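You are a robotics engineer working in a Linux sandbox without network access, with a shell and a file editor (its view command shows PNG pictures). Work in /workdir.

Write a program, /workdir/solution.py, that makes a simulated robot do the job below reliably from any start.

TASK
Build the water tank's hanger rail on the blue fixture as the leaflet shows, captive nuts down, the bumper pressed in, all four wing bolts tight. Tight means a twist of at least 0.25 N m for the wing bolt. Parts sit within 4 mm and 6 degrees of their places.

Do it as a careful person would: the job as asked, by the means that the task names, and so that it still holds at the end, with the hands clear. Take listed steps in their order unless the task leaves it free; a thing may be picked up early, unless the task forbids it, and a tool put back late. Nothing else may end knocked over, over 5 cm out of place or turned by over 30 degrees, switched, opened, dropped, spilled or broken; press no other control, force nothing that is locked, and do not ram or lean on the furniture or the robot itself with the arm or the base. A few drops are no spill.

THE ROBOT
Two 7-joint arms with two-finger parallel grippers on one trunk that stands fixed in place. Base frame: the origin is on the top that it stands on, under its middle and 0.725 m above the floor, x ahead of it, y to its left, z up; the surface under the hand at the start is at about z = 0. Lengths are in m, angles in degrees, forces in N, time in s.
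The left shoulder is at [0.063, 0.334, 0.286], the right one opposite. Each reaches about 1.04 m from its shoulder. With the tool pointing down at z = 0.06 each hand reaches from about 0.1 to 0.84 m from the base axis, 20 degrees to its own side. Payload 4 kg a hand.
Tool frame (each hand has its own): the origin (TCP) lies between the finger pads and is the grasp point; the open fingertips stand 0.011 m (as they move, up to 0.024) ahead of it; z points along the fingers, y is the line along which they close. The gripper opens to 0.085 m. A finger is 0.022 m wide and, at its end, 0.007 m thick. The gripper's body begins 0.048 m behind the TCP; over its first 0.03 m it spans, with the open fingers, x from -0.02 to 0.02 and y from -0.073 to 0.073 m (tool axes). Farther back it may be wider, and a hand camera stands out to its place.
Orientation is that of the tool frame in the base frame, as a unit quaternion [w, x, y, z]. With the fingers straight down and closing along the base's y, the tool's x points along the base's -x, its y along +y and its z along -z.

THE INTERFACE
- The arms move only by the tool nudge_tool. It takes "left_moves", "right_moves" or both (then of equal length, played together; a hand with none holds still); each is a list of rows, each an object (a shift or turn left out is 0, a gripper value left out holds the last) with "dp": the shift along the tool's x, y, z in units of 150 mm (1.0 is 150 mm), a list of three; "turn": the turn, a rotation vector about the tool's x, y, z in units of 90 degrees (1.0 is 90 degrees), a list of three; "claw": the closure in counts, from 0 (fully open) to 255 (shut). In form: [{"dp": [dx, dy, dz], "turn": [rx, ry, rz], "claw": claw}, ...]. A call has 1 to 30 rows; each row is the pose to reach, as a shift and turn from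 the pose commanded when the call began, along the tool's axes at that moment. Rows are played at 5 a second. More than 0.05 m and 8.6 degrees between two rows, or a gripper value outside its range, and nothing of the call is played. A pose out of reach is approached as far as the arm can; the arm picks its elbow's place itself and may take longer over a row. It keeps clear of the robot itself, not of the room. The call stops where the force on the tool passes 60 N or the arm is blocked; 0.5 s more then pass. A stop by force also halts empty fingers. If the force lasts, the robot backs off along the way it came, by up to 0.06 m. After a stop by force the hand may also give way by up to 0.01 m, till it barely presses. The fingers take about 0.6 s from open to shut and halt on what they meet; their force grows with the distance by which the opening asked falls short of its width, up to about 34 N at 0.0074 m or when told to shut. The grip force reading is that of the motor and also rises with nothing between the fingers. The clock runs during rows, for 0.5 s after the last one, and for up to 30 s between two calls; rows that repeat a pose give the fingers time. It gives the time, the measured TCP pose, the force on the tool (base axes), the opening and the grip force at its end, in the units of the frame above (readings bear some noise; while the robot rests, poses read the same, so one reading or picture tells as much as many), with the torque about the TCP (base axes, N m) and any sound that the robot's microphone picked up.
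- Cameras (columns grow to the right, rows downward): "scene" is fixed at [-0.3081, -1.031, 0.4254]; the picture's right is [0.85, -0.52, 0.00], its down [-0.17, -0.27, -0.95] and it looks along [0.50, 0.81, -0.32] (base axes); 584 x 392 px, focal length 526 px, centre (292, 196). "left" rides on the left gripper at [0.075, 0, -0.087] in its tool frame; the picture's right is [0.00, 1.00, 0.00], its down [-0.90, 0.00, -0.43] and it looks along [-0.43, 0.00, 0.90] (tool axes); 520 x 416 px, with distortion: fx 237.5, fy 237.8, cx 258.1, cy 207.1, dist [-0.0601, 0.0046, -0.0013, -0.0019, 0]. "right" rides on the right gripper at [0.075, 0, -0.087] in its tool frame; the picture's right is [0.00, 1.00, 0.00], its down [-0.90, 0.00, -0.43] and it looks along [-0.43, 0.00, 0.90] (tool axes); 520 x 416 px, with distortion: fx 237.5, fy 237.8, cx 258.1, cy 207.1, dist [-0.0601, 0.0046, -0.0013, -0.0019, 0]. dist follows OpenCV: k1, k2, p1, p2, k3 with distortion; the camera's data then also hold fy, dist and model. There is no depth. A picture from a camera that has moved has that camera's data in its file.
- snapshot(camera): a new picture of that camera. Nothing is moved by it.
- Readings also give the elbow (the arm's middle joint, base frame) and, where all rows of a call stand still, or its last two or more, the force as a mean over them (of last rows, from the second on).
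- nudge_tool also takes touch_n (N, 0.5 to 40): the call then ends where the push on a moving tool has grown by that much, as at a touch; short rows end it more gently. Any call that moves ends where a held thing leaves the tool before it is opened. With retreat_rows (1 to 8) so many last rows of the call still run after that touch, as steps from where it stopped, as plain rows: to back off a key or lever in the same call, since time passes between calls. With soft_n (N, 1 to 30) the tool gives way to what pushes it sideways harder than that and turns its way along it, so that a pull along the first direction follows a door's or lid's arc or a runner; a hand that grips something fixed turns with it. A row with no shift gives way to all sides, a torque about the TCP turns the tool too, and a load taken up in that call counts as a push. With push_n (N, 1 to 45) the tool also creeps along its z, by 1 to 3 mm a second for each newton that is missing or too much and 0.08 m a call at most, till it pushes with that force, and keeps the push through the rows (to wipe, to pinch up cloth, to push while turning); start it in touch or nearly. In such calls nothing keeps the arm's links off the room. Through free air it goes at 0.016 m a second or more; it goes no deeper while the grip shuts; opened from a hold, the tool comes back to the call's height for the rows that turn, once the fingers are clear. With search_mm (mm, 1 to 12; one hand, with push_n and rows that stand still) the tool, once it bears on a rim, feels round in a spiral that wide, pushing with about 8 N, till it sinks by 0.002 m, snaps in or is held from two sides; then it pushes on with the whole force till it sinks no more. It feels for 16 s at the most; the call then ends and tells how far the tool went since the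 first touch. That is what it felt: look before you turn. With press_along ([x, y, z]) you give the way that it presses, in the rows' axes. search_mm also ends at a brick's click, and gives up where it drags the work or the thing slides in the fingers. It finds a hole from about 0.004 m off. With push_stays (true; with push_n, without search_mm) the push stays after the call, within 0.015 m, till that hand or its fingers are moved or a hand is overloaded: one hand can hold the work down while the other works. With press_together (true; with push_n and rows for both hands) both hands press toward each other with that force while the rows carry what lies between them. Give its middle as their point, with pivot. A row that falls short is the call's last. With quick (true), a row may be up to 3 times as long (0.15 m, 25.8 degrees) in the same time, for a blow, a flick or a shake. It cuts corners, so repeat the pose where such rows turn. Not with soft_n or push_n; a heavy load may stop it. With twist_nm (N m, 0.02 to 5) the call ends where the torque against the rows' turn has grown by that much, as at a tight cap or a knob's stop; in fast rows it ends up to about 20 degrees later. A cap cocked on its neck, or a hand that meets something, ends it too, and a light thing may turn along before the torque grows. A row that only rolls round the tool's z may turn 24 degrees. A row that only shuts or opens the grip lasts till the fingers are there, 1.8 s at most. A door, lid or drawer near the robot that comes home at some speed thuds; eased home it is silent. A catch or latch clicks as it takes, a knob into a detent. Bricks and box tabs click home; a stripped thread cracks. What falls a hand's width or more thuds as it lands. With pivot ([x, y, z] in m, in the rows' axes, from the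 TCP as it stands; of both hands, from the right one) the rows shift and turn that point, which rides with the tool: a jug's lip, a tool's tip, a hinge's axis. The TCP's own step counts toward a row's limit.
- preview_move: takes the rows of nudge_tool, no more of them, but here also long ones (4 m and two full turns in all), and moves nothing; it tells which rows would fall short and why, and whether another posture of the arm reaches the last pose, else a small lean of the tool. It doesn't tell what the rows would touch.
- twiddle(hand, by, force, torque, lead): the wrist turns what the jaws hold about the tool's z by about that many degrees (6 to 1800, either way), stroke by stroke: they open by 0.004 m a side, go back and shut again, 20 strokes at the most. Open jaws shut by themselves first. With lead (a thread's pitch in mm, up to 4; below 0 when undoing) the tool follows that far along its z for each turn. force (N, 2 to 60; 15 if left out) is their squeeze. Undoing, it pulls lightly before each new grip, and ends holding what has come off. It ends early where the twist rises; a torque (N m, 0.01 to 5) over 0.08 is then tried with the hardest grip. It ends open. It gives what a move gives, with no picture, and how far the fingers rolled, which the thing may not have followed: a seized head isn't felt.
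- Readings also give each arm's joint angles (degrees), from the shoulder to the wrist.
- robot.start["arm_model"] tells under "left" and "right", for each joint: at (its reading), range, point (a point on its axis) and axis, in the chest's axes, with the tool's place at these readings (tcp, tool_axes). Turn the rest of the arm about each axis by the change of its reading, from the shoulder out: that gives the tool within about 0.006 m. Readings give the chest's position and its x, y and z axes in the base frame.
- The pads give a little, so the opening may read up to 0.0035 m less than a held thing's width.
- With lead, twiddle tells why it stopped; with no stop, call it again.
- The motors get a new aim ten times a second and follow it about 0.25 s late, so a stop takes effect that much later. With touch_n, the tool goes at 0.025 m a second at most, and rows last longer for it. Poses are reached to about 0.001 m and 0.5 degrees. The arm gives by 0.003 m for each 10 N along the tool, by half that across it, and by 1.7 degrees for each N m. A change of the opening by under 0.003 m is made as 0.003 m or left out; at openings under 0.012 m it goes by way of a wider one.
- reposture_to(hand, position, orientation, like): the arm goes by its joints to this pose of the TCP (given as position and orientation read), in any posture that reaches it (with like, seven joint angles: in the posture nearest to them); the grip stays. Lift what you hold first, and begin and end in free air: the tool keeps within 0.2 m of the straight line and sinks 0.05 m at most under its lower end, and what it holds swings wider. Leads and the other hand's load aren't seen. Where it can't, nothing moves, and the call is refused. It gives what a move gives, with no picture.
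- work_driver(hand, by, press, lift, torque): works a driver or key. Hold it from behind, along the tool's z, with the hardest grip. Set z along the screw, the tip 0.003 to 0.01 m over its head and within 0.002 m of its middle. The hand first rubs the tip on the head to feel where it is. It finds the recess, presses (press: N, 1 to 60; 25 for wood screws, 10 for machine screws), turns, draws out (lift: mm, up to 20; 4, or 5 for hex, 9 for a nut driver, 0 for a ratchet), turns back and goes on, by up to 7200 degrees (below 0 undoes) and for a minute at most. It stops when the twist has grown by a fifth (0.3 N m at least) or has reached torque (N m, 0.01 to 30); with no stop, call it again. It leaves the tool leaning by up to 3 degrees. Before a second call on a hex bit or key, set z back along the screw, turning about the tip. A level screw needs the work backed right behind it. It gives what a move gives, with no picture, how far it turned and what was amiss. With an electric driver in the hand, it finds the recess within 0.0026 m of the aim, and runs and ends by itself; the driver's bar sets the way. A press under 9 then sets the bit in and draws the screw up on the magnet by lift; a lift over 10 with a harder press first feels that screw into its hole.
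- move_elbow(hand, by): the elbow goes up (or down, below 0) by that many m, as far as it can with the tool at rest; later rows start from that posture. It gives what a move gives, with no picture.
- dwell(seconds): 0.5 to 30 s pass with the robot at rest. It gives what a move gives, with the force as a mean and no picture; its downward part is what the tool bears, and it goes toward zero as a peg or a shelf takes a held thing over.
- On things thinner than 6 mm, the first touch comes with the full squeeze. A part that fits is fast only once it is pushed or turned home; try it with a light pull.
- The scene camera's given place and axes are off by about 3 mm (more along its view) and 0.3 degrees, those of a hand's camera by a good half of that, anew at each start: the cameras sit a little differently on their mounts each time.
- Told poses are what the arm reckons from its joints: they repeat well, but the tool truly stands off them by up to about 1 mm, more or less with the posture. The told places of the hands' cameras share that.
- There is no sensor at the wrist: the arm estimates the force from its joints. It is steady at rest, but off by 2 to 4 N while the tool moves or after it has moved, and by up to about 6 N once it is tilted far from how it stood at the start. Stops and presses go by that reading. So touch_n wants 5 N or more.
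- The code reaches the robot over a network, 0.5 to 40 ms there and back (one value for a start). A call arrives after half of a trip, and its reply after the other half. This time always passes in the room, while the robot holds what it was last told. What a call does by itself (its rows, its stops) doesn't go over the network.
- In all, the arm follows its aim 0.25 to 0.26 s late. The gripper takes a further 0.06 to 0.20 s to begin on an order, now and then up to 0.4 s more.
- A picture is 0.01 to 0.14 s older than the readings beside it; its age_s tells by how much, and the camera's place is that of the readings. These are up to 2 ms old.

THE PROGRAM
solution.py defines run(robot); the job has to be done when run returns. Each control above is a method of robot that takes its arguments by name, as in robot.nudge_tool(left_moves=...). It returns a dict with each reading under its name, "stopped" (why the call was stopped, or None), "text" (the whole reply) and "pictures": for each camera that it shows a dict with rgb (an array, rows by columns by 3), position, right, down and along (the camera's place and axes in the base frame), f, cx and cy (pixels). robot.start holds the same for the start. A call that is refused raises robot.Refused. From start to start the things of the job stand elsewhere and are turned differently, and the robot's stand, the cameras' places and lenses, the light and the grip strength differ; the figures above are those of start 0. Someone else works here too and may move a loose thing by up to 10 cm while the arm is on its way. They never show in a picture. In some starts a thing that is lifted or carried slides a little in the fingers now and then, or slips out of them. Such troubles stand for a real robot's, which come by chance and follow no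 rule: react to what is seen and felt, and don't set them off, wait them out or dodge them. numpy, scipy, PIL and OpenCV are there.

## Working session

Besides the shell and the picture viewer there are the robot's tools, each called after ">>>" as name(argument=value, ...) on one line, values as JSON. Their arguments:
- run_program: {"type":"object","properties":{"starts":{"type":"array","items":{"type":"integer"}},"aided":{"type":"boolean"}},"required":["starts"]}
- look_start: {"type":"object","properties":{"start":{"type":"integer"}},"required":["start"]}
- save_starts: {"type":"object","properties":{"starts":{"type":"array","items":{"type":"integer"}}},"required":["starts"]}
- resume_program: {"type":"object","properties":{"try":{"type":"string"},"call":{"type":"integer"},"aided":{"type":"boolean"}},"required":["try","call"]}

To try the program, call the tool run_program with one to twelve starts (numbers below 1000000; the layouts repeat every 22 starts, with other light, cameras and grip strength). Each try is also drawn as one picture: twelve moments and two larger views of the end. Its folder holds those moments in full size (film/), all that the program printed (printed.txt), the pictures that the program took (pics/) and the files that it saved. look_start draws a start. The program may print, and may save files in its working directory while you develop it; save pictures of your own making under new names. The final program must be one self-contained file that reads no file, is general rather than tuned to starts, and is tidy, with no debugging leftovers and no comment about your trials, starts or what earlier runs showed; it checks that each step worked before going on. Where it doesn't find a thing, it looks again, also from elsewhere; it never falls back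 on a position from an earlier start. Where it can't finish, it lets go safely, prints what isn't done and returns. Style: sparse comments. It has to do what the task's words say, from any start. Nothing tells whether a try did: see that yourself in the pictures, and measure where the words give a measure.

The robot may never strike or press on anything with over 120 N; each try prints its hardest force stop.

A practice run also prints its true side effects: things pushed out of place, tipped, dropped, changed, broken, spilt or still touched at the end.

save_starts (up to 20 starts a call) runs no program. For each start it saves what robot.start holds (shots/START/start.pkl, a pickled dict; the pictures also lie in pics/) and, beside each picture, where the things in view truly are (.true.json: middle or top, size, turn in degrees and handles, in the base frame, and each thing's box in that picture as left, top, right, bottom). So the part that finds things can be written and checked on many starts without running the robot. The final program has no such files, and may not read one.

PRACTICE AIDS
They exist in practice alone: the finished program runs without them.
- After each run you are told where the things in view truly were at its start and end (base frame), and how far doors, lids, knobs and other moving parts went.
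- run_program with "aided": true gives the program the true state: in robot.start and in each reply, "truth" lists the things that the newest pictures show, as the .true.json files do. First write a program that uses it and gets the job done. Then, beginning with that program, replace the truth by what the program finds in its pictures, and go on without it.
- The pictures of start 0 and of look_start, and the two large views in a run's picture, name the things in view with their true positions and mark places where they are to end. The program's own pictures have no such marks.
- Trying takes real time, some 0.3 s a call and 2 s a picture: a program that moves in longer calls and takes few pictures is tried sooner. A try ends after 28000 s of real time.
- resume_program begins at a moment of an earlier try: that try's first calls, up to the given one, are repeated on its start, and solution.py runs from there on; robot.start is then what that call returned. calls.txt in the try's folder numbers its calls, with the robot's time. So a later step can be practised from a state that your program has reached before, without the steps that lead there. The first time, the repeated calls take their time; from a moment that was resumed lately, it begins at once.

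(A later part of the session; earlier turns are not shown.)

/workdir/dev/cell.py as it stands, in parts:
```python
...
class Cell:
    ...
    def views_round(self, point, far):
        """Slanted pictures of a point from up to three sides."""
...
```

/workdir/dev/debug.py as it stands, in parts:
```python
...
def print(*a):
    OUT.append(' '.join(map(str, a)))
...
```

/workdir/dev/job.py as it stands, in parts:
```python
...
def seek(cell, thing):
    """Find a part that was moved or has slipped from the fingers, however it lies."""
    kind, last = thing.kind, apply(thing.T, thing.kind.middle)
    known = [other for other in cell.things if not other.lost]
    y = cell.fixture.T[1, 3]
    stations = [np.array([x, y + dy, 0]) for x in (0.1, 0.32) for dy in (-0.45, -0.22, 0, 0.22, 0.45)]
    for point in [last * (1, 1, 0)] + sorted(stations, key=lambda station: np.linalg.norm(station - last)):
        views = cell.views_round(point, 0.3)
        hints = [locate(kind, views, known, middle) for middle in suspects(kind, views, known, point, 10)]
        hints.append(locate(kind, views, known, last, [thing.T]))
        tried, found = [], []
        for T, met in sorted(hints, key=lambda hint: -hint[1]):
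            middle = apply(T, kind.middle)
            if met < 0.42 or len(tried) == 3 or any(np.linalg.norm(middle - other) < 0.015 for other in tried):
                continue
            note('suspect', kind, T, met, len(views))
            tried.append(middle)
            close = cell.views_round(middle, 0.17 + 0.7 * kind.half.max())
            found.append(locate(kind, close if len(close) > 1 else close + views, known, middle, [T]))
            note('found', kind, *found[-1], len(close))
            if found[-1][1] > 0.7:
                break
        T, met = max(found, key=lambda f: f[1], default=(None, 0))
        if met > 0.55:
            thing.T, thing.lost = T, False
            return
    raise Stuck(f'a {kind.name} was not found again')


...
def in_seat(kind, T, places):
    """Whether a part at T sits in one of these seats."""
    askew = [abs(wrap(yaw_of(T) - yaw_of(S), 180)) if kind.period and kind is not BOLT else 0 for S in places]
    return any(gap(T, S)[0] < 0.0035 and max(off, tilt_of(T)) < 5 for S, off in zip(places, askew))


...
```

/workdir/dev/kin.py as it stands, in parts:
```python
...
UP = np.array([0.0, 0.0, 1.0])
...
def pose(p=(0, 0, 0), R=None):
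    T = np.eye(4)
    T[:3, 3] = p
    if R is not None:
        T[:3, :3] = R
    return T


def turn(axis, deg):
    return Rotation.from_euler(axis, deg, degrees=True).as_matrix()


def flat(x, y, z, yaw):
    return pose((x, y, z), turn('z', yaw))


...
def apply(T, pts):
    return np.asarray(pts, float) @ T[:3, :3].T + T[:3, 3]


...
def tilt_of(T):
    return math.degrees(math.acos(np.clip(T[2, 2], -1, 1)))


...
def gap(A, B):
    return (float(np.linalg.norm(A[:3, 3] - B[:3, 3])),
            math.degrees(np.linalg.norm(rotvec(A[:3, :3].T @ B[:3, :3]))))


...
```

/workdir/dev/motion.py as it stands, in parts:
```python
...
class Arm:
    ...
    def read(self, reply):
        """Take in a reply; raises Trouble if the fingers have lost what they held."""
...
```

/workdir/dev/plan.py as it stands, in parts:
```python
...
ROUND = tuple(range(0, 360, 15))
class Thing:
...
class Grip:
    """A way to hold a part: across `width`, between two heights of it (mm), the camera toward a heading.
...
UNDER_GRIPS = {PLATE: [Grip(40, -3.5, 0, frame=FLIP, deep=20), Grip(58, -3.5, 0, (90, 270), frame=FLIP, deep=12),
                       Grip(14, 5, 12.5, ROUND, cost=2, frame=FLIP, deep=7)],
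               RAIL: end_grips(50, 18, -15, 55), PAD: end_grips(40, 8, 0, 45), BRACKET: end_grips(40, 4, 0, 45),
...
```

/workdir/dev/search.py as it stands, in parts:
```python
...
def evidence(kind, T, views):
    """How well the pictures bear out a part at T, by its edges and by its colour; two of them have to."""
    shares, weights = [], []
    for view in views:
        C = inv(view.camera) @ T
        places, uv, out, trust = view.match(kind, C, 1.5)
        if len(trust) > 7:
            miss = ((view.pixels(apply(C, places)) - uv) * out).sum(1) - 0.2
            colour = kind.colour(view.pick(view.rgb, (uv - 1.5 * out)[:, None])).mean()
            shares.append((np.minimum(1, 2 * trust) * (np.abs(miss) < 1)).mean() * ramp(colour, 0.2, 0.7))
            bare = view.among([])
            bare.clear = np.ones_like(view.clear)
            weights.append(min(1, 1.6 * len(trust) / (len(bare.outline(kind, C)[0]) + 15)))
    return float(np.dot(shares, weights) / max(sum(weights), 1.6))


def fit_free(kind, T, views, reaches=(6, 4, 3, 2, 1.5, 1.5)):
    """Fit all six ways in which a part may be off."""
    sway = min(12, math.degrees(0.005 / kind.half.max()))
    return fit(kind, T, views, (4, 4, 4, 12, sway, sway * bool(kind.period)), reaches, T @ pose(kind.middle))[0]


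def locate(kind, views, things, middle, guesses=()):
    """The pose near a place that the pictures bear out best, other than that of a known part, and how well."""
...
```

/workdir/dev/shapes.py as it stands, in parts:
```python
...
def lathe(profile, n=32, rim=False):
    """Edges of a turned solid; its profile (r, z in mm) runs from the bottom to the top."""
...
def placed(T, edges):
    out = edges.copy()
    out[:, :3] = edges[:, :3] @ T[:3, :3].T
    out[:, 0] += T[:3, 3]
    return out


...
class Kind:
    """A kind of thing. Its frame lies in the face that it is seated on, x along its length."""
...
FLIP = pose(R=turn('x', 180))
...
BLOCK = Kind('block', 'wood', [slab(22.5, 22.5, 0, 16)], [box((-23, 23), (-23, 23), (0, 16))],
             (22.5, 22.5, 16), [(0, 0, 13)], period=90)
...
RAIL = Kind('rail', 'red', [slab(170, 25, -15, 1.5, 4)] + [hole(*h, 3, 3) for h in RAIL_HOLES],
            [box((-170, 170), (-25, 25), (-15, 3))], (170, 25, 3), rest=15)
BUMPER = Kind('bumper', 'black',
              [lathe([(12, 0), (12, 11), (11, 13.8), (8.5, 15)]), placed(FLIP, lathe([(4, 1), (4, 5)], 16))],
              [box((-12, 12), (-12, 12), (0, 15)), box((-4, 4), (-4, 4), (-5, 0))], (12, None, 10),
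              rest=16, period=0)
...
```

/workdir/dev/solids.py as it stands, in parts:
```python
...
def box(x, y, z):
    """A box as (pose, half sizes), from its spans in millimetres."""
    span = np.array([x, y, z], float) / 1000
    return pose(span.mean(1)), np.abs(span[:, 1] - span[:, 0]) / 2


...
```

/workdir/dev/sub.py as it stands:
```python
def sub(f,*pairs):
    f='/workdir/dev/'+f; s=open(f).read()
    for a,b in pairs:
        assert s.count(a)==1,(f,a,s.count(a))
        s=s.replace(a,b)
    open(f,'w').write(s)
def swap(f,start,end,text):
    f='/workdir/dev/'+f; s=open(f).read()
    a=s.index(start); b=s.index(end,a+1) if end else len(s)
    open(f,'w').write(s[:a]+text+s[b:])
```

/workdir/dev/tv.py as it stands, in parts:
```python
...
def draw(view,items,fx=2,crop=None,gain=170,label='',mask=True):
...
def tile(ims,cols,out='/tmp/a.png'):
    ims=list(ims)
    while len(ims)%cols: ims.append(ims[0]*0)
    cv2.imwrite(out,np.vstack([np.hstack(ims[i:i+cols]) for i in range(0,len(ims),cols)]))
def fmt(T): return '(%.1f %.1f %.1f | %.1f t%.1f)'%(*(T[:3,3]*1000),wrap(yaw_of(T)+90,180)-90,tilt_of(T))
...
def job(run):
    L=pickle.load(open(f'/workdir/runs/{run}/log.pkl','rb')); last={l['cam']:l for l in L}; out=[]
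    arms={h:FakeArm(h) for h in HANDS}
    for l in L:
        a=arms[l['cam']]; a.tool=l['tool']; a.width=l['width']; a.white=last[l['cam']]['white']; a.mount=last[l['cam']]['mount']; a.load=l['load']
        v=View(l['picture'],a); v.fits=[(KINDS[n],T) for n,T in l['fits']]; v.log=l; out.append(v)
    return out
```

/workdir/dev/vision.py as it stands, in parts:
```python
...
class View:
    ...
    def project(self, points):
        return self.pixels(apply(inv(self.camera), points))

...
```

View /tmp/a.png

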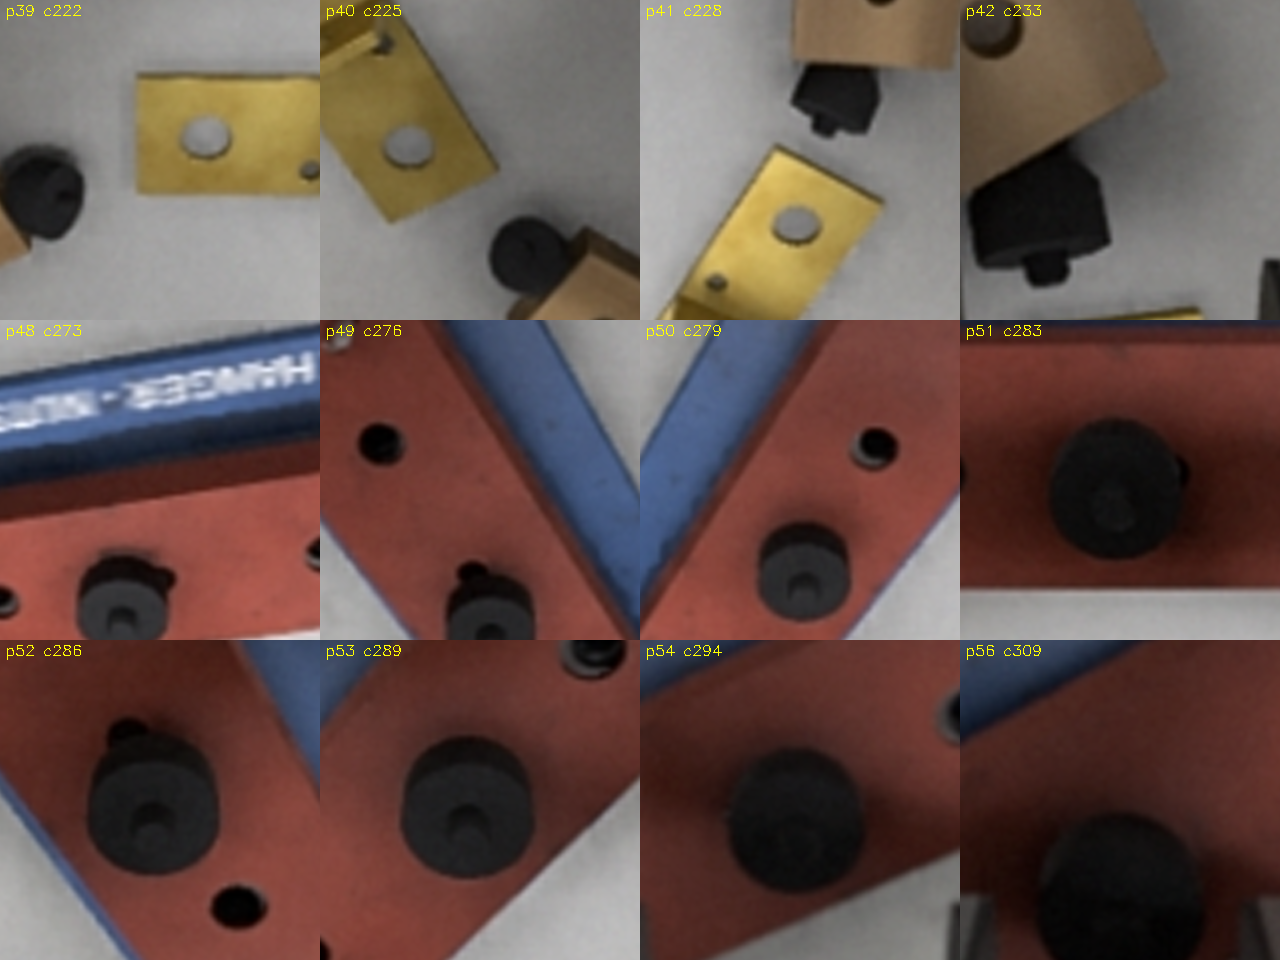

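```bash
cd /workdir; cat > /tmp/b.py <<'E'
exec(open('/workdir/dev/tv.py').read())
V=job('033_start10')
def K(prof,stem=3.6,sl=5):
    return Kind('bumper','black',[lathe(prof), placed(FLIP, lathe([(stem, 1), (stem, sl)], 16))],
              [box((-12, 12), (-12, 12), (0, 10)), box((-7, 7), (-7, 7), (10, 15)), box((-4, 4), (-4, 4), (-5, 0))], (12, None, 10), rest=16, period=0)
vs=[V[i] for i in (39,40,41,42)]
mid=np.array([0.282,-0.64,0.011])
for prof in ([(12,0),(12,11),(11,13.8),(8.5,15)],[(12,0),(12,10),(8,15)],[(12,0),(11.5,10),(7,15)],[(12,0),(11,10),(6,16)]):
    k=K(prof)
    T,met=locate(k,vs,[Thing(BLOCK,flat(0.2909,-0.672,0,0))][:0]+[Thing(BLOCK,flat(1,1,0,0))],mid)
    print(prof,fmt(T),met)
    if prof[1]==(12,10): keep=k,T
k,T=keep
ims=[draw(v,[(k,T)],7,(v.project(apply(T,k.middle)),56,56),gain=330,mask=False) for v in vs]
ims+=[draw(v,[],7,(v.project(apply(T,k.middle)),56,56),gain=330,mask=False) for v in vs]
tile(ims,4)
E
sed -i 's/^src=.*/src="".join(open(f"\/workdir\/dev\/{n}.py").read() for n in ("kin","solids","shapes","vision","search","plan"))/' dev/tv.py; python3 /tmp/b.py
```

```text
[(12, 0), (12, 11), (11, 13.8), (8.5, 15)] (281.4 -636.7 5.5 | -178.9 t16.2) 0.7939151525497437
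[(12, 0), (12, 10), (8, 15)] (283.0 -640.5 8.1 | -75.9 t42.3) 0.8082758039236069
[(12, 0), (11.5, 10), (7, 15)] (283.5 -640.4 8.4 | -69.4 t40.1) 0.7712702751159668
[(12, 0), (11, 10), (6, 16)] (284.6 -639.9 7.6 | -41.5 t44.8) 0.740487813949585
```

View /tmp/a.png

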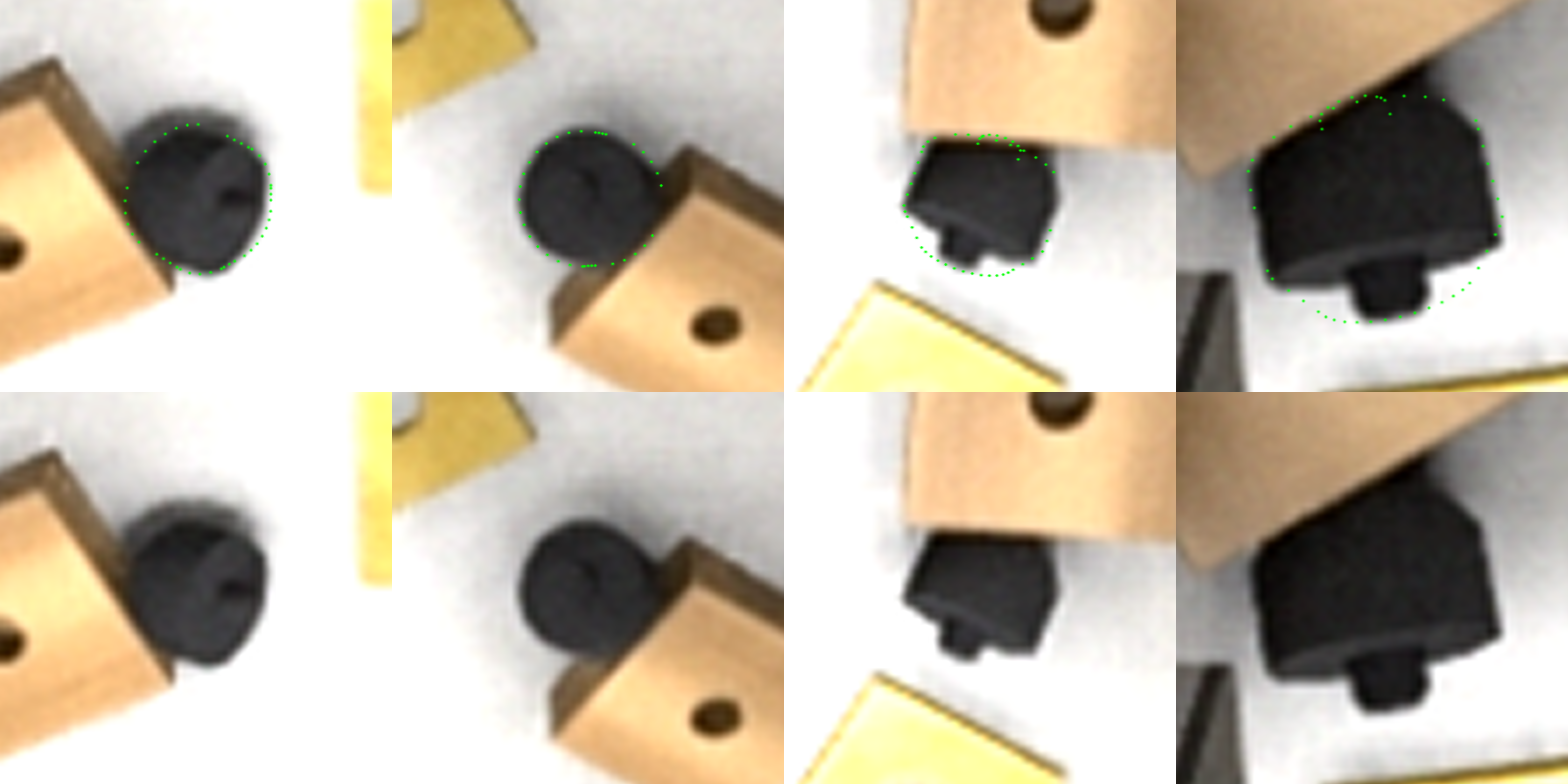

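```bash
cd /workdir; cat > /tmp/b.py <<'E'
exec(open('/workdir/dev/tv.py').read())
from scipy.optimize import minimize
V=job('033_start10')
def K(p):
    r0,h1,r1,h2,r2,stem,sl=p
    return Kind('bumper','black',[lathe([(r0,0),(r1,h1),(r2,h2)]), placed(FLIP, lathe([(stem, 0.5), (stem, sl)], 16))],
              [box((-10, 10), (-10, 10), (0, 10)), box((-7, 7), (-7, 7), (10, 15)), box((-4, 4), (-4, 4), (-5, 0))], (12, None, 10), rest=16, period=0)
vs=[V[i] for i in (39,40,41,42)]
mid=np.array([0.282,-0.64,0.011])
k=K((12,10,12,15,8,3.6,5))
res=[]
for yaw in range(0,360,30):
  for t in (110,130,150):
    for dz in (0,0.003):
      R=turn('z',yaw)@turn('y',t); T=fit_free(k,pose(mid+dz*UP-R@k.middle,R),vs)
      res.append((evidence(k,T,vs),T))
res.sort(key=lambda r:-r[0])
for e,T in res[:5]: print(e,fmt(T))
T=res[0][1]
for p in [(12,10,12,15,8,3.6,5),(12,11,12,15,8,3.6,5),(12,11,12,15,7,3.6,5),(12,12,12,16,8,3.6,5),(12,10,12,15,7,3.6,5),(12,11,11.5,15,7,3.6,5),(12,11,12,16,7,3.6,5),(12,11,12,15,8,3.6,6),(12,11,12,15,8,4,5.5)]:
    k=K(p); T2=fit_free(k,T,vs); print(p,fmt(T2),evidence(k,T2,vs))
k=K((12,11,12,15,8,3.6,5)); T=fit_free(k,T,vs)
ims=[draw(v,[(k,T)],7,(v.project(apply(T,k.middle)),56,56),gain=330,mask=False) for v in vs]
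tile(ims,4)
E
python3 /tmp/b.py
```

```text
0.7915838211774826 (282.8 -632.4 15.8 | -119.7 t126.8)
0.7839638739824295 (282.8 -632.6 16.0 | -124.8 t128.3)
0.7821612358093262 (282.8 -632.5 15.9 | -90.1 t126.9)
0.7798887342214584 (282.8 -632.4 15.8 | -119.7 t126.7)
0.7781170010566711 (282.8 -632.5 15.9 | -90.1 t126.9)
(12, 10, 12, 15, 8, 3.6, 5) (282.8 -632.4 15.8 | -119.8 t126.4) 0.7818238288164139
(12, 11, 12, 15, 8, 3.6, 5) (282.7 -632.3 15.8 | -119.5 t126.9) 0.7969666123390198
(12, 11, 12, 15, 7, 3.6, 5) (282.7 -632.3 15.8 | -119.2 t127.3) 0.8097921460866928
(12, 12, 12, 16, 8, 3.6, 5) (282.8 -632.3 15.8 | -119.5 t127.0) 0.7817192077636719
(12, 10, 12, 15, 7, 3.6, 5) (282.8 -632.4 15.8 | -119.7 t126.6) 0.7665193974971771
(12, 11, 11.5, 15, 7, 3.6, 5) (282.7 -632.4 15.8 | -119.8 t126.3) 0.7898102700710297
(12, 11, 12, 16, 7, 3.6, 5) (282.8 -632.3 15.8 | -119.6 t126.7) 0.7850706428289413
(12, 11, 12, 15, 8, 3.6, 6) (282.7 -632.5 15.7 | -119.3 t127.2) 0.8169113546609879
(12, 11, 12, 15, 8, 4, 5.5) (282.7 -632.3 15.7 | -119.6 t126.6) 0.814477950334549
```

View /tmp/a.png

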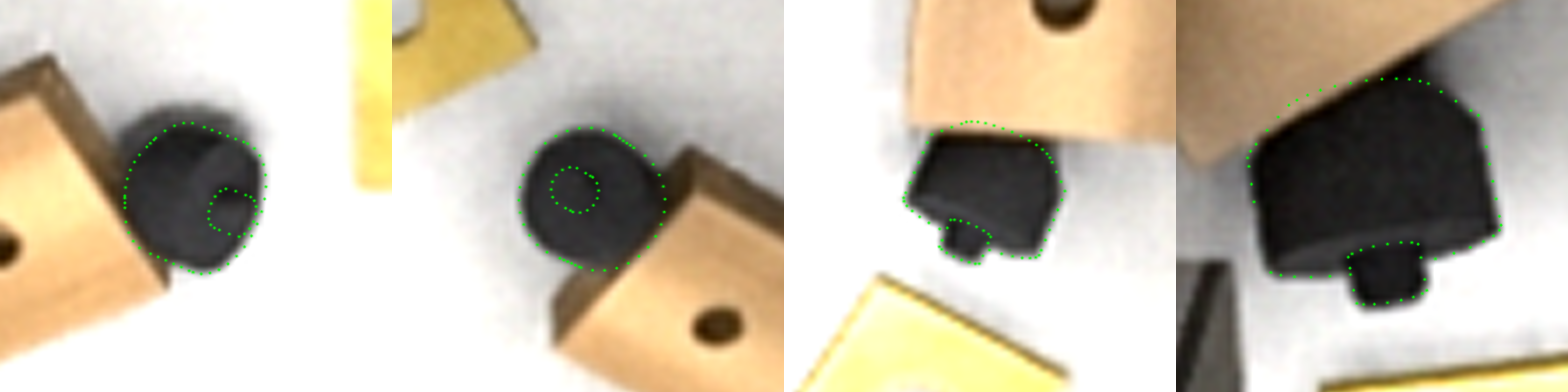

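```bash
cd /workdir; grep -n "refit bumper" runs/033_start{12,7,9}/out.txt runs/027*/out.txt | cut -c1-150; cat > /tmp/b.py <<'E'
exec(open('/workdir/dev/tv.py').read())
V=job('033_start10')
def K(r2,rim):
    return Kind('bumper','black',[lathe([(12,0),(12,11),(r2,15)],rim=rim), placed(FLIP, lathe([(3.8, 0.5), (3.8, 5.5)], 16))],
              [box((-10, 10), (-10, 10), (0, 11)), box((-6, 6), (-6, 6), (10, 15)), box((-4, 4), (-4, 4), (-5, 0))], (12, None, 10), rest=16, period=0)
for r2 in (7,8):
  for rim in (False,True):
    k=K(r2,rim)
    for idx in ((48,49,50),(51,52,53)):
        vs=[V[i] for i in idx]
        up=fit_free(k,flat(0.21,-0.1951,0.0528,0),vs); dn=fit_free(k,flat(0.21,-0.1951,0.064,0)@FLIP,vs)
        print(r2,rim,idx,fmt(up),'%.2f'%evidence(k,up,vs),fmt(dn),'%.2f'%evidence(k,dn,vs))
ims=[draw(v,[],7,(v.project(apply(dn,k.middle)),56,56),gain=600,mask=False) for v in vs+[V[54]]]
W=job('033_start12')
for v in [v for v in W if any(a.name=='bumper' for a,_ in v.fits)][:4]:
    T=v.fits[0][1] if v.fits[0][0].name=='bumper' else [t for a,t in v.fits if a.name=='bumper'][0]
    ims.append(draw(v,[],7,(v.project(apply(T,k.middle)),56,56),gain=600,mask=False))
tile(ims,4)
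E
python3 /tmp/b.py
```

```text
runs/033_start12/out.txt:229:* [c233 p44] refit bumper (392.1 -236.4 16.0|0.0 t0.0) d(-0.2 1.1 0.0|0.0 0.0 0.0) met 1.00 n35 
runs/033_start12/out.txt:237:* [c241 p45] refit bumper (209.5 214.1 93.1|15.2 t0.0) d(-0.6 0.1 -1.1|0.0 0.0 -0.0) met 0.69 n16 
runs/033_start12/out.txt:238:* [c241 p45] refit bumper (209.3 213.6 92.3|15.2 t0.0) d(-0.8 -0.4 -1.9|-0.0 -0.0 -0.0) met 0.94 n16 
runs/033_start12/out.txt:246:* [c247 p46] refit bumper (208.3 215.7 48.5|14.9 t1.2) d(-1.3 1.5 -0.5|-0.6 1.1 -0.0) met 1.00 n27 
runs/033_start9/out.txt:149:* [c154 p31] refit bumper (341.4 -250.4 16.0|0.0 t0.0) d(0.4 0.1 0.0|0.0 0.0 0.0) met 1.00 n35 
runs/033_start9/out.txt:157:* [c162 p32] refit bumper (210.9 214.6 94.2|0.0 t0.2) d(1.1 -0.4 -0.9|0.0 -0.0 -0.0) met 0.80 n15 
runs/033_start9/out.txt:158:* [c162 p32] refit bumper (210.5 214.4 93.4|0.0 t0.2) d(0.7 -0.6 -1.7|-0.0 0.0 -0.0) met 0.94 n16 
runs/033_start9/out.txt:167:* [c168 p33] refit bumper (210.2 214.5 48.2|0.2 t1.8) d(0.3 -0.5 -0.8|-1.3 1.2 -0.0) met 1.00 n35 
runs/027_start2/out.txt:145:* [c149 p30] refit bumper (390.5 -206.0 16.0|0.0 t0.0) d(-0.3 0.1 0.0|0.0 0.0 0.0) met 1.00 n35 
runs/027_start2/out.txt:153:* [c157 p31] refit bumper (209.6 214.7 92.9|105.2 t0.2) d(0.0 0.5 -0.7|-0.0 0.0 -0.0) met 0.48 n15 
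runs/027_start2/out.txt:154:* [c157 p31] refit bumper (209.8 214.3 90.7|105.2 t0.2) d(0.2 0.1 -2.9|0.0 -0.0 -0.0) met 0.53 n15 
runs/027_start2/out.txt:163:* [c163 p32] refit bumper (209.1 214.3 48.0|105.0 t0.1) d(-0.6 -0.5 -1.0|-0.0 -0.1 0.0) met 0.97 n35 
runs/027_start3/out.txt:154:* [c158 p30] refit bumper (424.0 -608.0 16.0|0.0 t0.0) d(-0.0 -0.3 0.0|0.0 0.0 0.0) met 1.00 n38 
runs/027_start3/out.txt:163:* [c167 p31] refit bumper (209.5 -185.5 93.7|134.9 t0.1) d(-0.2 0.4 -0.3|-0.0 -0.2 -0.0) met 1.00 n14 
runs/027_start3/out.txt:164:* [c167 p31] refit bumper (210.0 -185.3 92.5|134.9 t0.1) d(0.3 0.5 -1.5|-0.0 -0.1 0.0) met 1.00 n15 
runs/027_start3/out.txt:173:* [c173 p32] refit bumper (210.0 -184.0 48.7|135.1 t0.3) d(0.1 0.8 -0.3|0.0 -0.3 0.0) met 1.00 n39 
runs/027_start4/out.txt:153:* [c157 p30] refit bumper (335.3 -188.6 16.0|0.0 t0.0) d(0.2 -1.0 0.0|0.0 0.0 0.0) met 1.00 n40 
runs/027_start4/out.txt:161:* [c165 p31] refit bumper (209.9 213.2 92.4|0.3 t0.2) d(0.3 -0.6 -1.0|0.0 -0.0 0.0) met 0.56 n16 
runs/027_start4/out.txt:162:* [c165 p31] refit bumper (209.5 213.8 92.1|0.3 t0.2) d(-0.1 -0.1 -1.3|0.0 -0.0 -0.0) met 0.53 n15 
runs/027_start4/out.txt:171:* [c171 p32] refit bumper (208.4 214.4 48.6|0.0 t0.2) d(-0.9 -0.3 -0.4|0.2 0.0 0.0) met 1.00 n38 
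runs/027_start6/out.txt:182:* [c180 p33] refit bumper (348.5 -188.1 16.0|0.0 t0.0) d(-0.2 0.1 0.0|0.0 0.0 0.0) met 1.00 n40 
runs/027_start6/out.txt:190:* [c188 p34] refit bumper (210.9 213.1 93.8|0.1 t0.4) d(0.1 -0.8 -1.0|0.0 -0.0 -0.0) met 0.56 n16 
runs/027_start6/out.txt:191:* [c188 p34] refit bumper (210.5 213.8 93.3|0.1 t0.4) d(-0.2 -0.1 -1.5|0.0 -0.0 0.0) met 0.62 n16 
runs/027_start6/out.txt:200:* [c194 p35] refit bumper (209.7 214.3 48.4|0.1 t0.1) d(-0.3 -0.2 -0.6|0.1 0.0 -0.0) met 1.00 n40 
7 False (48, 49, 50) (210.1 -195.2 53.1 | -180.0 t1.5) 0.93 (209.9 -195.2 63.9 | -0.0 t178.9) 0.85
7 False (51, 52, 53) (210.0 -195.0 53.4 | -180.0 t0.7) 0.98 (210.1 -195.1 64.2 | -180.0 t178.6) 0.89
7 True (48, 49, 50) (210.0 -195.1 53.3 | -0.0 t1.0) 0.65 (209.9 -195.2 63.9 | -0.0 t178.9) 0.85
7 True (51, 52, 53) (210.3 -195.1 53.5 | -0.0 t3.8) 0.65 (210.1 -195.1 64.2 | -180.0 t178.6) 0.89
8 False (48, 49, 50) (210.1 -195.2 53.1 | -180.0 t1.5) 0.93 (209.9 -195.2 63.9 | -0.0 t178.9) 0.85
8 False (51, 52, 53) (210.0 -195.0 53.4 | -180.0 t0.7) 0.98 (210.1 -195.1 64.2 | -180.0 t178.6) 0.89
8 True (48, 49, 50) (210.0 -195.0 53.6 | -0.0 t2.0) 0.74 (209.9 -195.2 63.9 | -0.0 t178.9) 0.85
8 True (51, 52, 53) (210.6 -195.1 53.8 | -180.0 t8.1) 0.66 (210.1 -195.1 64.2 | -180.0 t178.6) 0.89
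```

View /tmp/a.png

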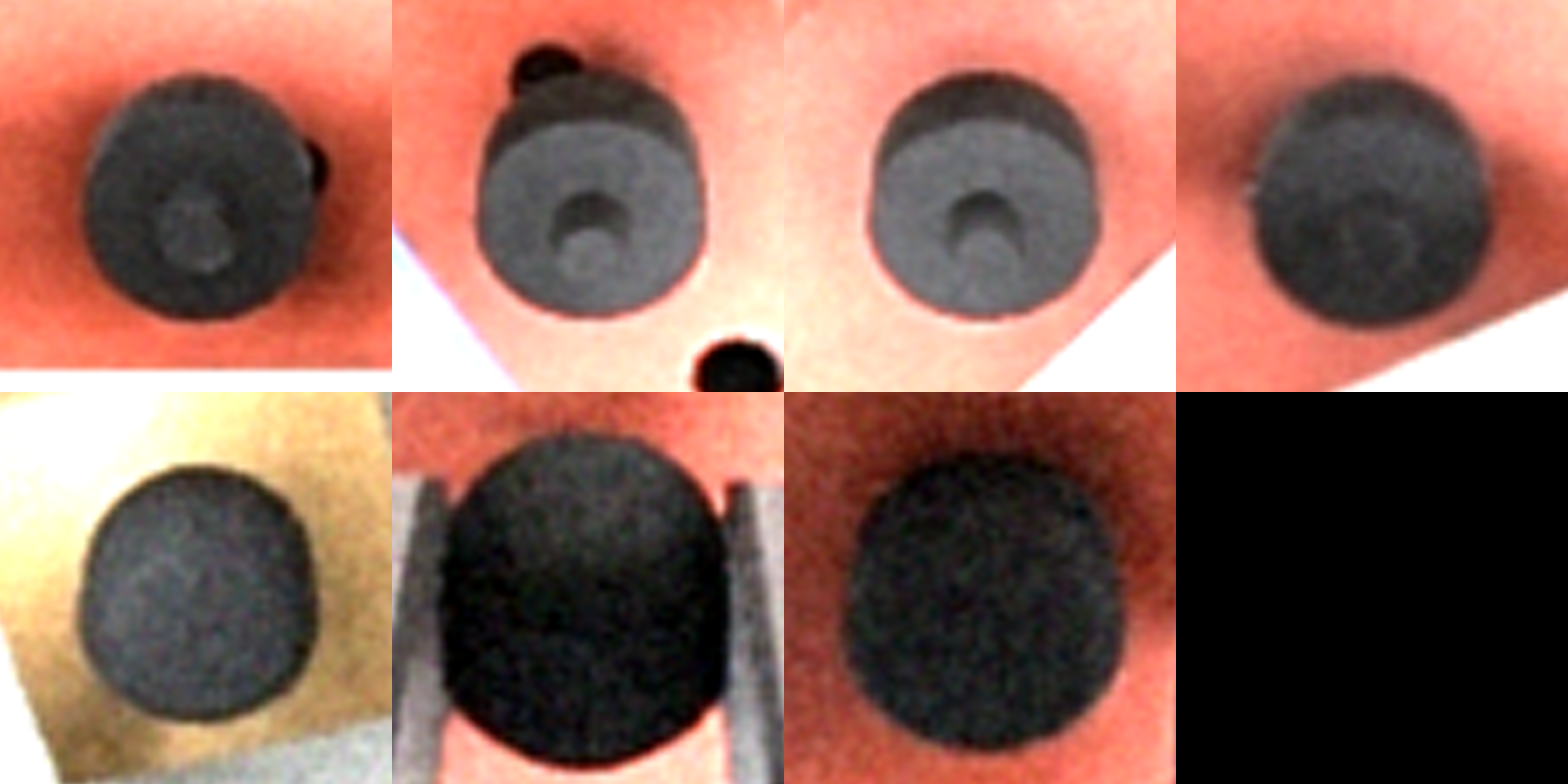

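```bash
cd /workdir/dev; cat > /tmp/e.py <<'E'
exec(open('/workdir/dev/sub.py').read())
sub('shapes.py',("[lathe([(12, 0), (12, 11), (11, 13.8), (8.5, 15)]), placed(FLIP, lathe([(4, 1), (4, 5)], 16))],\n              [box((-12, 12), (-12, 12), (0, 15)), box((-4, 4), (-4, 4), (-5, 0))], (12, None, 10),",
"[lathe([(12, 0), (12, 11), (7.5, 15)]), placed(FLIP, lathe([(3.9, 0.5), (3.9, 5.3)], 16))],\n              [box((-12, 12), (-12, 12), (0, 15)), box((-4, 4), (-4, 4), (-5, 0))], (12, None, 10),"))
sub('search.py',("    return float(np.dot(shares, weights) / max(sum(weights), 1.6))",
"    faint_stem = kind is BUMPER and T[2, 2] < 0\n    return float(np.dot(shares, weights) / max(sum(weights), 1.6)) * (1.17 if faint_stem else 1)"))
sub('job.py',("cell.views_round(middle, 0.17 + 0.7 * kind.half.max())","cell.views_round(middle, max(0.17 + 0.7 * kind.half.max(), 0.24 - middle[2]))"),
("""    return any(gap(T, S)[0] < 0.0035 and max(off, tilt_of(T)) < 5 for S, off in zip(places, askew))""",
"""    return any(np.linalg.norm((T - S)[:2, 3]) < 0.0035 and abs(T[2, 3] - S[2, 3]) < 0.0032 and max(off, tilt_of(T)) < 5
               for S, off in zip(places, askew))"""))
sub('plan.py',("Grip(14, 5, 12.5, ROUND, cost=2","Grip(16.6, 5, 12.5, ROUND, cost=2"))
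E
python3 /tmp/e.py; ./mk.sh; cat > /tmp/b.py <<'E'
exec(open('/workdir/dev/tv.py').read())
V=job('033_start10')
for idx,mid,th in (((39,40,41),(0.282,-0.64,0.011),[Thing(BLOCK,flat(0.2909,-0.672,0,30))]),((48,49,50),(0.21,-0.195,0.058),[Thing(RAIL,flat(0.2094,-0.1857,0.046,90))]),((51,52,53),(0.21,-0.195,0.058),[Thing(RAIL,flat(0.2094,-0.1857,0.046,90))])):
    T,met=locate(BUMPER,[V[i] for i in idx],th,np.array(mid)); print(fmt(T),met)
E
python3 /tmp/b.py
```

```text
(281.9 -637.4 5.6 | -179.6 t11.5) 0.8749260135809462
(209.9 -195.2 63.9 | -0.0 t180.0) 0.9897318702936172
(210.0 -195.1 64.3 | -77.0 t180.0) 1.055216948390007
```

>>> run_program(starts=[101,102,103,104])

```text
start 101: the program ran to its end; ended at 1496 s after 660 calls; force stops 0; side effects: none; picture: runs/034_start101/film.png
truly, at the start (base frame, m): welded anchor plate middle [0.147, 0.175, 0.021], turned -96.0 degrees; welded anchor plate middle [0.138, 0.086, 0.021], turned -96.0 degrees; welded anchor plate middle [0.227, 0.167, 0.021], turned -96.0 degrees; welded anchor plate middle [0.218, 0.077, 0.021], turned -96.0 degrees; channel rail middle [0.344, -0.199, 0.009], turned -89.0 degrees; rubber pad middle [0.304, 0.145, 0.004], turned -90.0 degrees; strap bracket middle [0.25, -0.505, 0.017], turned -103.0 degrees; rubber pad middle [0.394, 0.094, 0.004], turned -107.0 degrees; strap bracket middle [0.368, -0.453, 0.017], turned -88.0 degrees; flanged bush middle [0.039, -0.46, 0.03], turned -66.0 degrees; flanged bush middle [0.061, -0.51, 0.03], turned -66.0 degrees; flanged bush middle [0.083, -0.559, 0.03], turned -66.0 degrees; flanged bush middle [0.105, -0.608, 0.03], turned -66.0 degrees; wing bolt middle [0.095, -0.435, 0.036], turned -66.0 degrees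; wing bolt middle [0.117, -0.484, 0.036], turned -66.0 degrees; wing bolt middle [0.14, -0.534, 0.036], turned -66.0 degrees
truly, at the end (base frame, m): channel rail middle [0.21, -0.184, 0.04], turned -90.0 degrees; rubber pad middle [0.21, -0.275, 0.053], turned 91.0 degrees; strap bracket middle [0.21, -0.275, 0.074], turned -90.0 degrees; rubber pad middle [0.21, -0.095, 0.053], turned -90.0 degrees; strap bracket middle [0.209, -0.095, 0.074], turned -90.0 degrees; flanged bush middle [0.21, -0.319, 0.061], turned -14.0 degrees; flanged bush middle [0.209, -0.23, 0.061], turned 44.0 degrees; flanged bush middle [0.21, -0.139, 0.061], turned -47.0 degrees; flanged bush middle [0.093, 0.024, 0.011], turned -160.0 degrees; wing bolt middle [0.21, -0.319, 0.073], turned -45.0 degrees; wing bolt middle [0.21, -0.23, 0.073], turned -10.0 degrees; wing bolt middle [0.211, -0.14, 0.07], turned 103.0 degrees; wing bolt middle [0.209, -0.05, 0.073], turned -60.0 degrees; rubber bumper middle [0.21, -0.184, 0.054], turned 41.0 degrees; parts board middle [0.099, -0.522, 0.015], turned -66.0 degrees; carton of tank straps middle [0.565, 0.225, 0.05], turned -92.0 degrees
Stopped: a wing bolt does not get tight

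start 102: the program ran to its end; ended at 1193 s after 557 calls; force stops 0; side effects: none; picture: runs/034_start102/film.png
truly, at the start (base frame, m): welded anchor plate middle [0.093, 0.611, 0.021], turned -91.0 degrees; welded anchor plate middle [0.092, 0.521, 0.021], turned -91.0 degrees; welded anchor plate middle [0.173, 0.61, 0.021], turned -91.0 degrees; channel rail middle [0.357, 0.207, 0.009], turned -87.0 degrees; rubber pad middle [0.286, 0.561, 0.004], turned -66.0 degrees; strap bracket middle [0.286, -0.05, 0.017], turned -77.0 degrees; rubber pad middle [0.432, 0.518, 0.004], turned -76.0 degrees; strap bracket middle [0.405, -0.111, 0.017], turned -96.0 degrees; flanged bush middle [0.144, -0.031, 0.03], turned -94.0 degrees; flanged bush middle [0.14, -0.085, 0.03], turned -94.0 degrees; flanged bush middle [0.136, -0.139, 0.03], turned -94.0 degrees; flanged bush middle [0.132, -0.193, 0.03], turned -94.0 degrees; wing bolt middle [0.206, -0.036, 0.036], turned -94.0 degrees; wing bolt middle [0.202, -0.09, 0.036], turned -94.0 degrees; wing bolt middle [0.198, -0.144, 0.036], turned -94.0 degrees; wing bolt middle [0.194, -0.197, 0.036], turned -94.0 degrees
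truly, at the end (base frame, m): welded anchor plate middle [0.209, 0.169, 0.037], turned 90.0 degrees; channel rail middle [0.21, 0.215, 0.04], turned -90.0 degrees; rubber pad middle [0.21, 0.124, 0.053], turned -90.0 degrees; strap bracket middle [0.21, 0.124, 0.074], turned -90.0 degrees; rubber pad middle [0.21, 0.305, 0.053], turned 90.0 degrees; strap bracket middle [0.21, 0.305, 0.074], turned 90.0 degrees; flanged bush middle [0.211, 0.26, 0.061], turned -77.0 degrees; flanged bush middle [0.211, 0.35, 0.064], turned -164.0 degrees; flanged bush middle [0.21, 0.17, 0.061], turned -104.0 degrees; flanged bush middle [0.21, 0.08, 0.061], turned -121.0 degrees; wing bolt middle [0.211, 0.26, 0.073], turned -136.0 degrees; wing bolt middle [0.209, 0.169, 0.073], turned -120.0 degrees; wing bolt middle [0.215, 0.349, 0.074], turned 158.0 degrees; wing bolt middle [0.211, 0.08, 0.073], turned -105.0 degrees; rubber bumper middle [0.21, 0.215, 0.054], turned 53.0 degrees; parts board middle [0.132, 0.566, 0.012], turned -91.0 degrees
Stopped: there is no way to handle a wing bolt

start 103: the program ran to its end; ended at 1208 s after 563 calls; force stops 0; side effects: none; picture: runs/034_start103/film.png
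truly, at the start (base frame, m): welded anchor plate middle [0.062, 0.203, 0.021], turned -92.0 degrees; welded anchor plate middle [0.059, 0.113, 0.021], turned -92.0 degrees; welded anchor plate middle [0.142, 0.2, 0.021], turned -92.0 degrees; welded anchor plate middle [0.139, 0.11, 0.021], turned -92.0 degrees; channel rail middle [0.335, -0.217, 0.009], turned -93.0 degrees; rubber pad middle [0.277, 0.149, 0.004], turned -102.0 degrees; strap bracket middle [0.245, -0.498, 0.017], turned -85.0 degrees; rubber pad middle [0.372, 0.189, 0.004], turned -72.0 degrees; strap bracket middle [0.322, -0.49, 0.017], turned -97.0 degrees; flanged bush middle [0.05, -0.453, 0.03], turned -68.0 degrees; flanged bush middle [0.07, -0.503, 0.03], turned -68.0 degrees; flanged bush middle [0.091, -0.553, 0.03], turned -68.0 degrees; flanged bush middle [0.111, -0.603, 0.03], turned -68.0 degrees; wing bolt middle [0.107, -0.43, 0.036], turned -68.0 degrees; wing bolt middle [0.128, -0.48, 0.036], turned -68.0 degrees; wing bolt middle [0.148, -0.53, 0.036], turned -68.0 degrees
truly, at the end (base frame, m): channel rail middle [0.21, -0.185, 0.04], turned -90.0 degrees; rubber pad middle [0.21, -0.095, 0.053], turned -91.0 degrees; strap bracket middle [0.211, -0.275, 0.074], turned -90.0 degrees; rubber pad middle [0.211, -0.275, 0.053], turned 90.0 degrees; strap bracket middle [0.21, -0.095, 0.074], turned -91.0 degrees; flanged bush middle [0.21, -0.32, 0.061], turned -16.0 degrees; flanged bush middle [0.211, -0.231, 0.061], turned 16.0 degrees; flanged bush middle [0.209, -0.14, 0.06], turned -46.0 degrees; wing bolt middle [0.21, -0.32, 0.073], turned -46.0 degrees; wing bolt middle [0.211, -0.231, 0.065], turned -15.0 degrees; wing bolt middle [0.21, -0.141, 0.064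], turned -40.0 degrees; wing bolt middle [0.21, -0.05, 0.073], turned -43.0 degrees; rubber bumper middle [0.21, -0.185, 0.054], turned -77.0 degrees; parts board middle [0.201, -0.676, 0.008], turned -107.0 degrees; parts board middle [0.108, -0.517, 0.015], turned -68.0 degrees; carton of tank straps middle [0.565, 0.225, 0.05], turned -92.0 degrees
Stopped: a wing bolt does not get tight

start 104: the program ran to its end; ended at 1907 s after 782 calls; force stops 0; side effects: none; picture: runs/034_start104/film.png
truly, at the start (base frame, m): welded anchor plate middle [0.221, 0.582, 0.021], turned -104.0 degrees; welded anchor plate middle [0.2, 0.494, 0.021], turned -104.0 degrees; channel rail middle [0.319, 0.191, 0.009], turned -91.0 degrees; rubber pad middle [0.323, 0.503, 0.004], turned -78.0 degrees; strap bracket middle [0.309, -0.098, 0.017], turned -95.0 degrees; rubber pad middle [0.4, 0.542, 0.004], turned -95.0 degrees; strap bracket middle [0.409, -0.117, 0.017], turned -103.0 degrees; flanged bush middle [0.122, -0.059, 0.03], turned -75.0 degrees; flanged bush middle [0.137, -0.111, 0.03], turned -75.0 degrees; flanged bush middle [0.151, -0.163, 0.03], turned -75.0 degrees; flanged bush middle [0.165, -0.215, 0.03], turned -75.0 degrees; wing bolt middle [0.182, -0.042, 0.036], turned -75.0 degrees; wing bolt middle [0.197, -0.094, 0.036], turned -75.0 degrees; wing bolt middle [0.211, -0.146, 0.036], turned -75.0 degrees; wing bolt middle [0.225, -0.198, 0.036], turned -75.0 degrees; rubber bumper middle [0.306, -0.245, 0.021], turned -113.0 degrees
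truly, at the end (base frame, m): channel rail middle [0.21, 0.215, 0.041], turned -90.0 degrees; rubber pad middle [0.211, 0.305, 0.055], turned -90.0 degrees; strap bracket middle [0.21, 0.125, 0.075], turned -88.0 degrees; rubber pad middle [0.209, 0.125, 0.054], turned -90.0 degrees; strap bracket middle [0.211, 0.305, 0.076], turned 90.0 degrees; flanged bush middle [0.21, 0.35, 0.062], turned -162.0 degrees; flanged bush middle [0.211, 0.08, 0.061], turned -152.0 degrees; flanged bush middle [0.209, 0.171, 0.062], turned -72.0 degrees; flanged bush middle [0.211, 0.26, 0.062], turned -137.0 degrees; wing bolt middle [0.211, 0.26, 0.065], turned -141.0 degrees; wing bolt middle [0.21, 0.171, 0.065], turned -40.0 degrees; wing bolt middle [0.21, 0.35, 0.066], turned 115.0 degrees; wing bolt middle [0.21, 0.081, 0.065], turned -95.0 degrees; rubber bumper middle [0.21, 0.215, 0.055], turned -128.0 degrees; parts board middle [0.172, 0.547, 0.012], turned -104.0 degrees; parts board middle [0.306, -0.245, 0.008], turned -113.0 degrees
The hanger rail is built and its bolts are tight.
```

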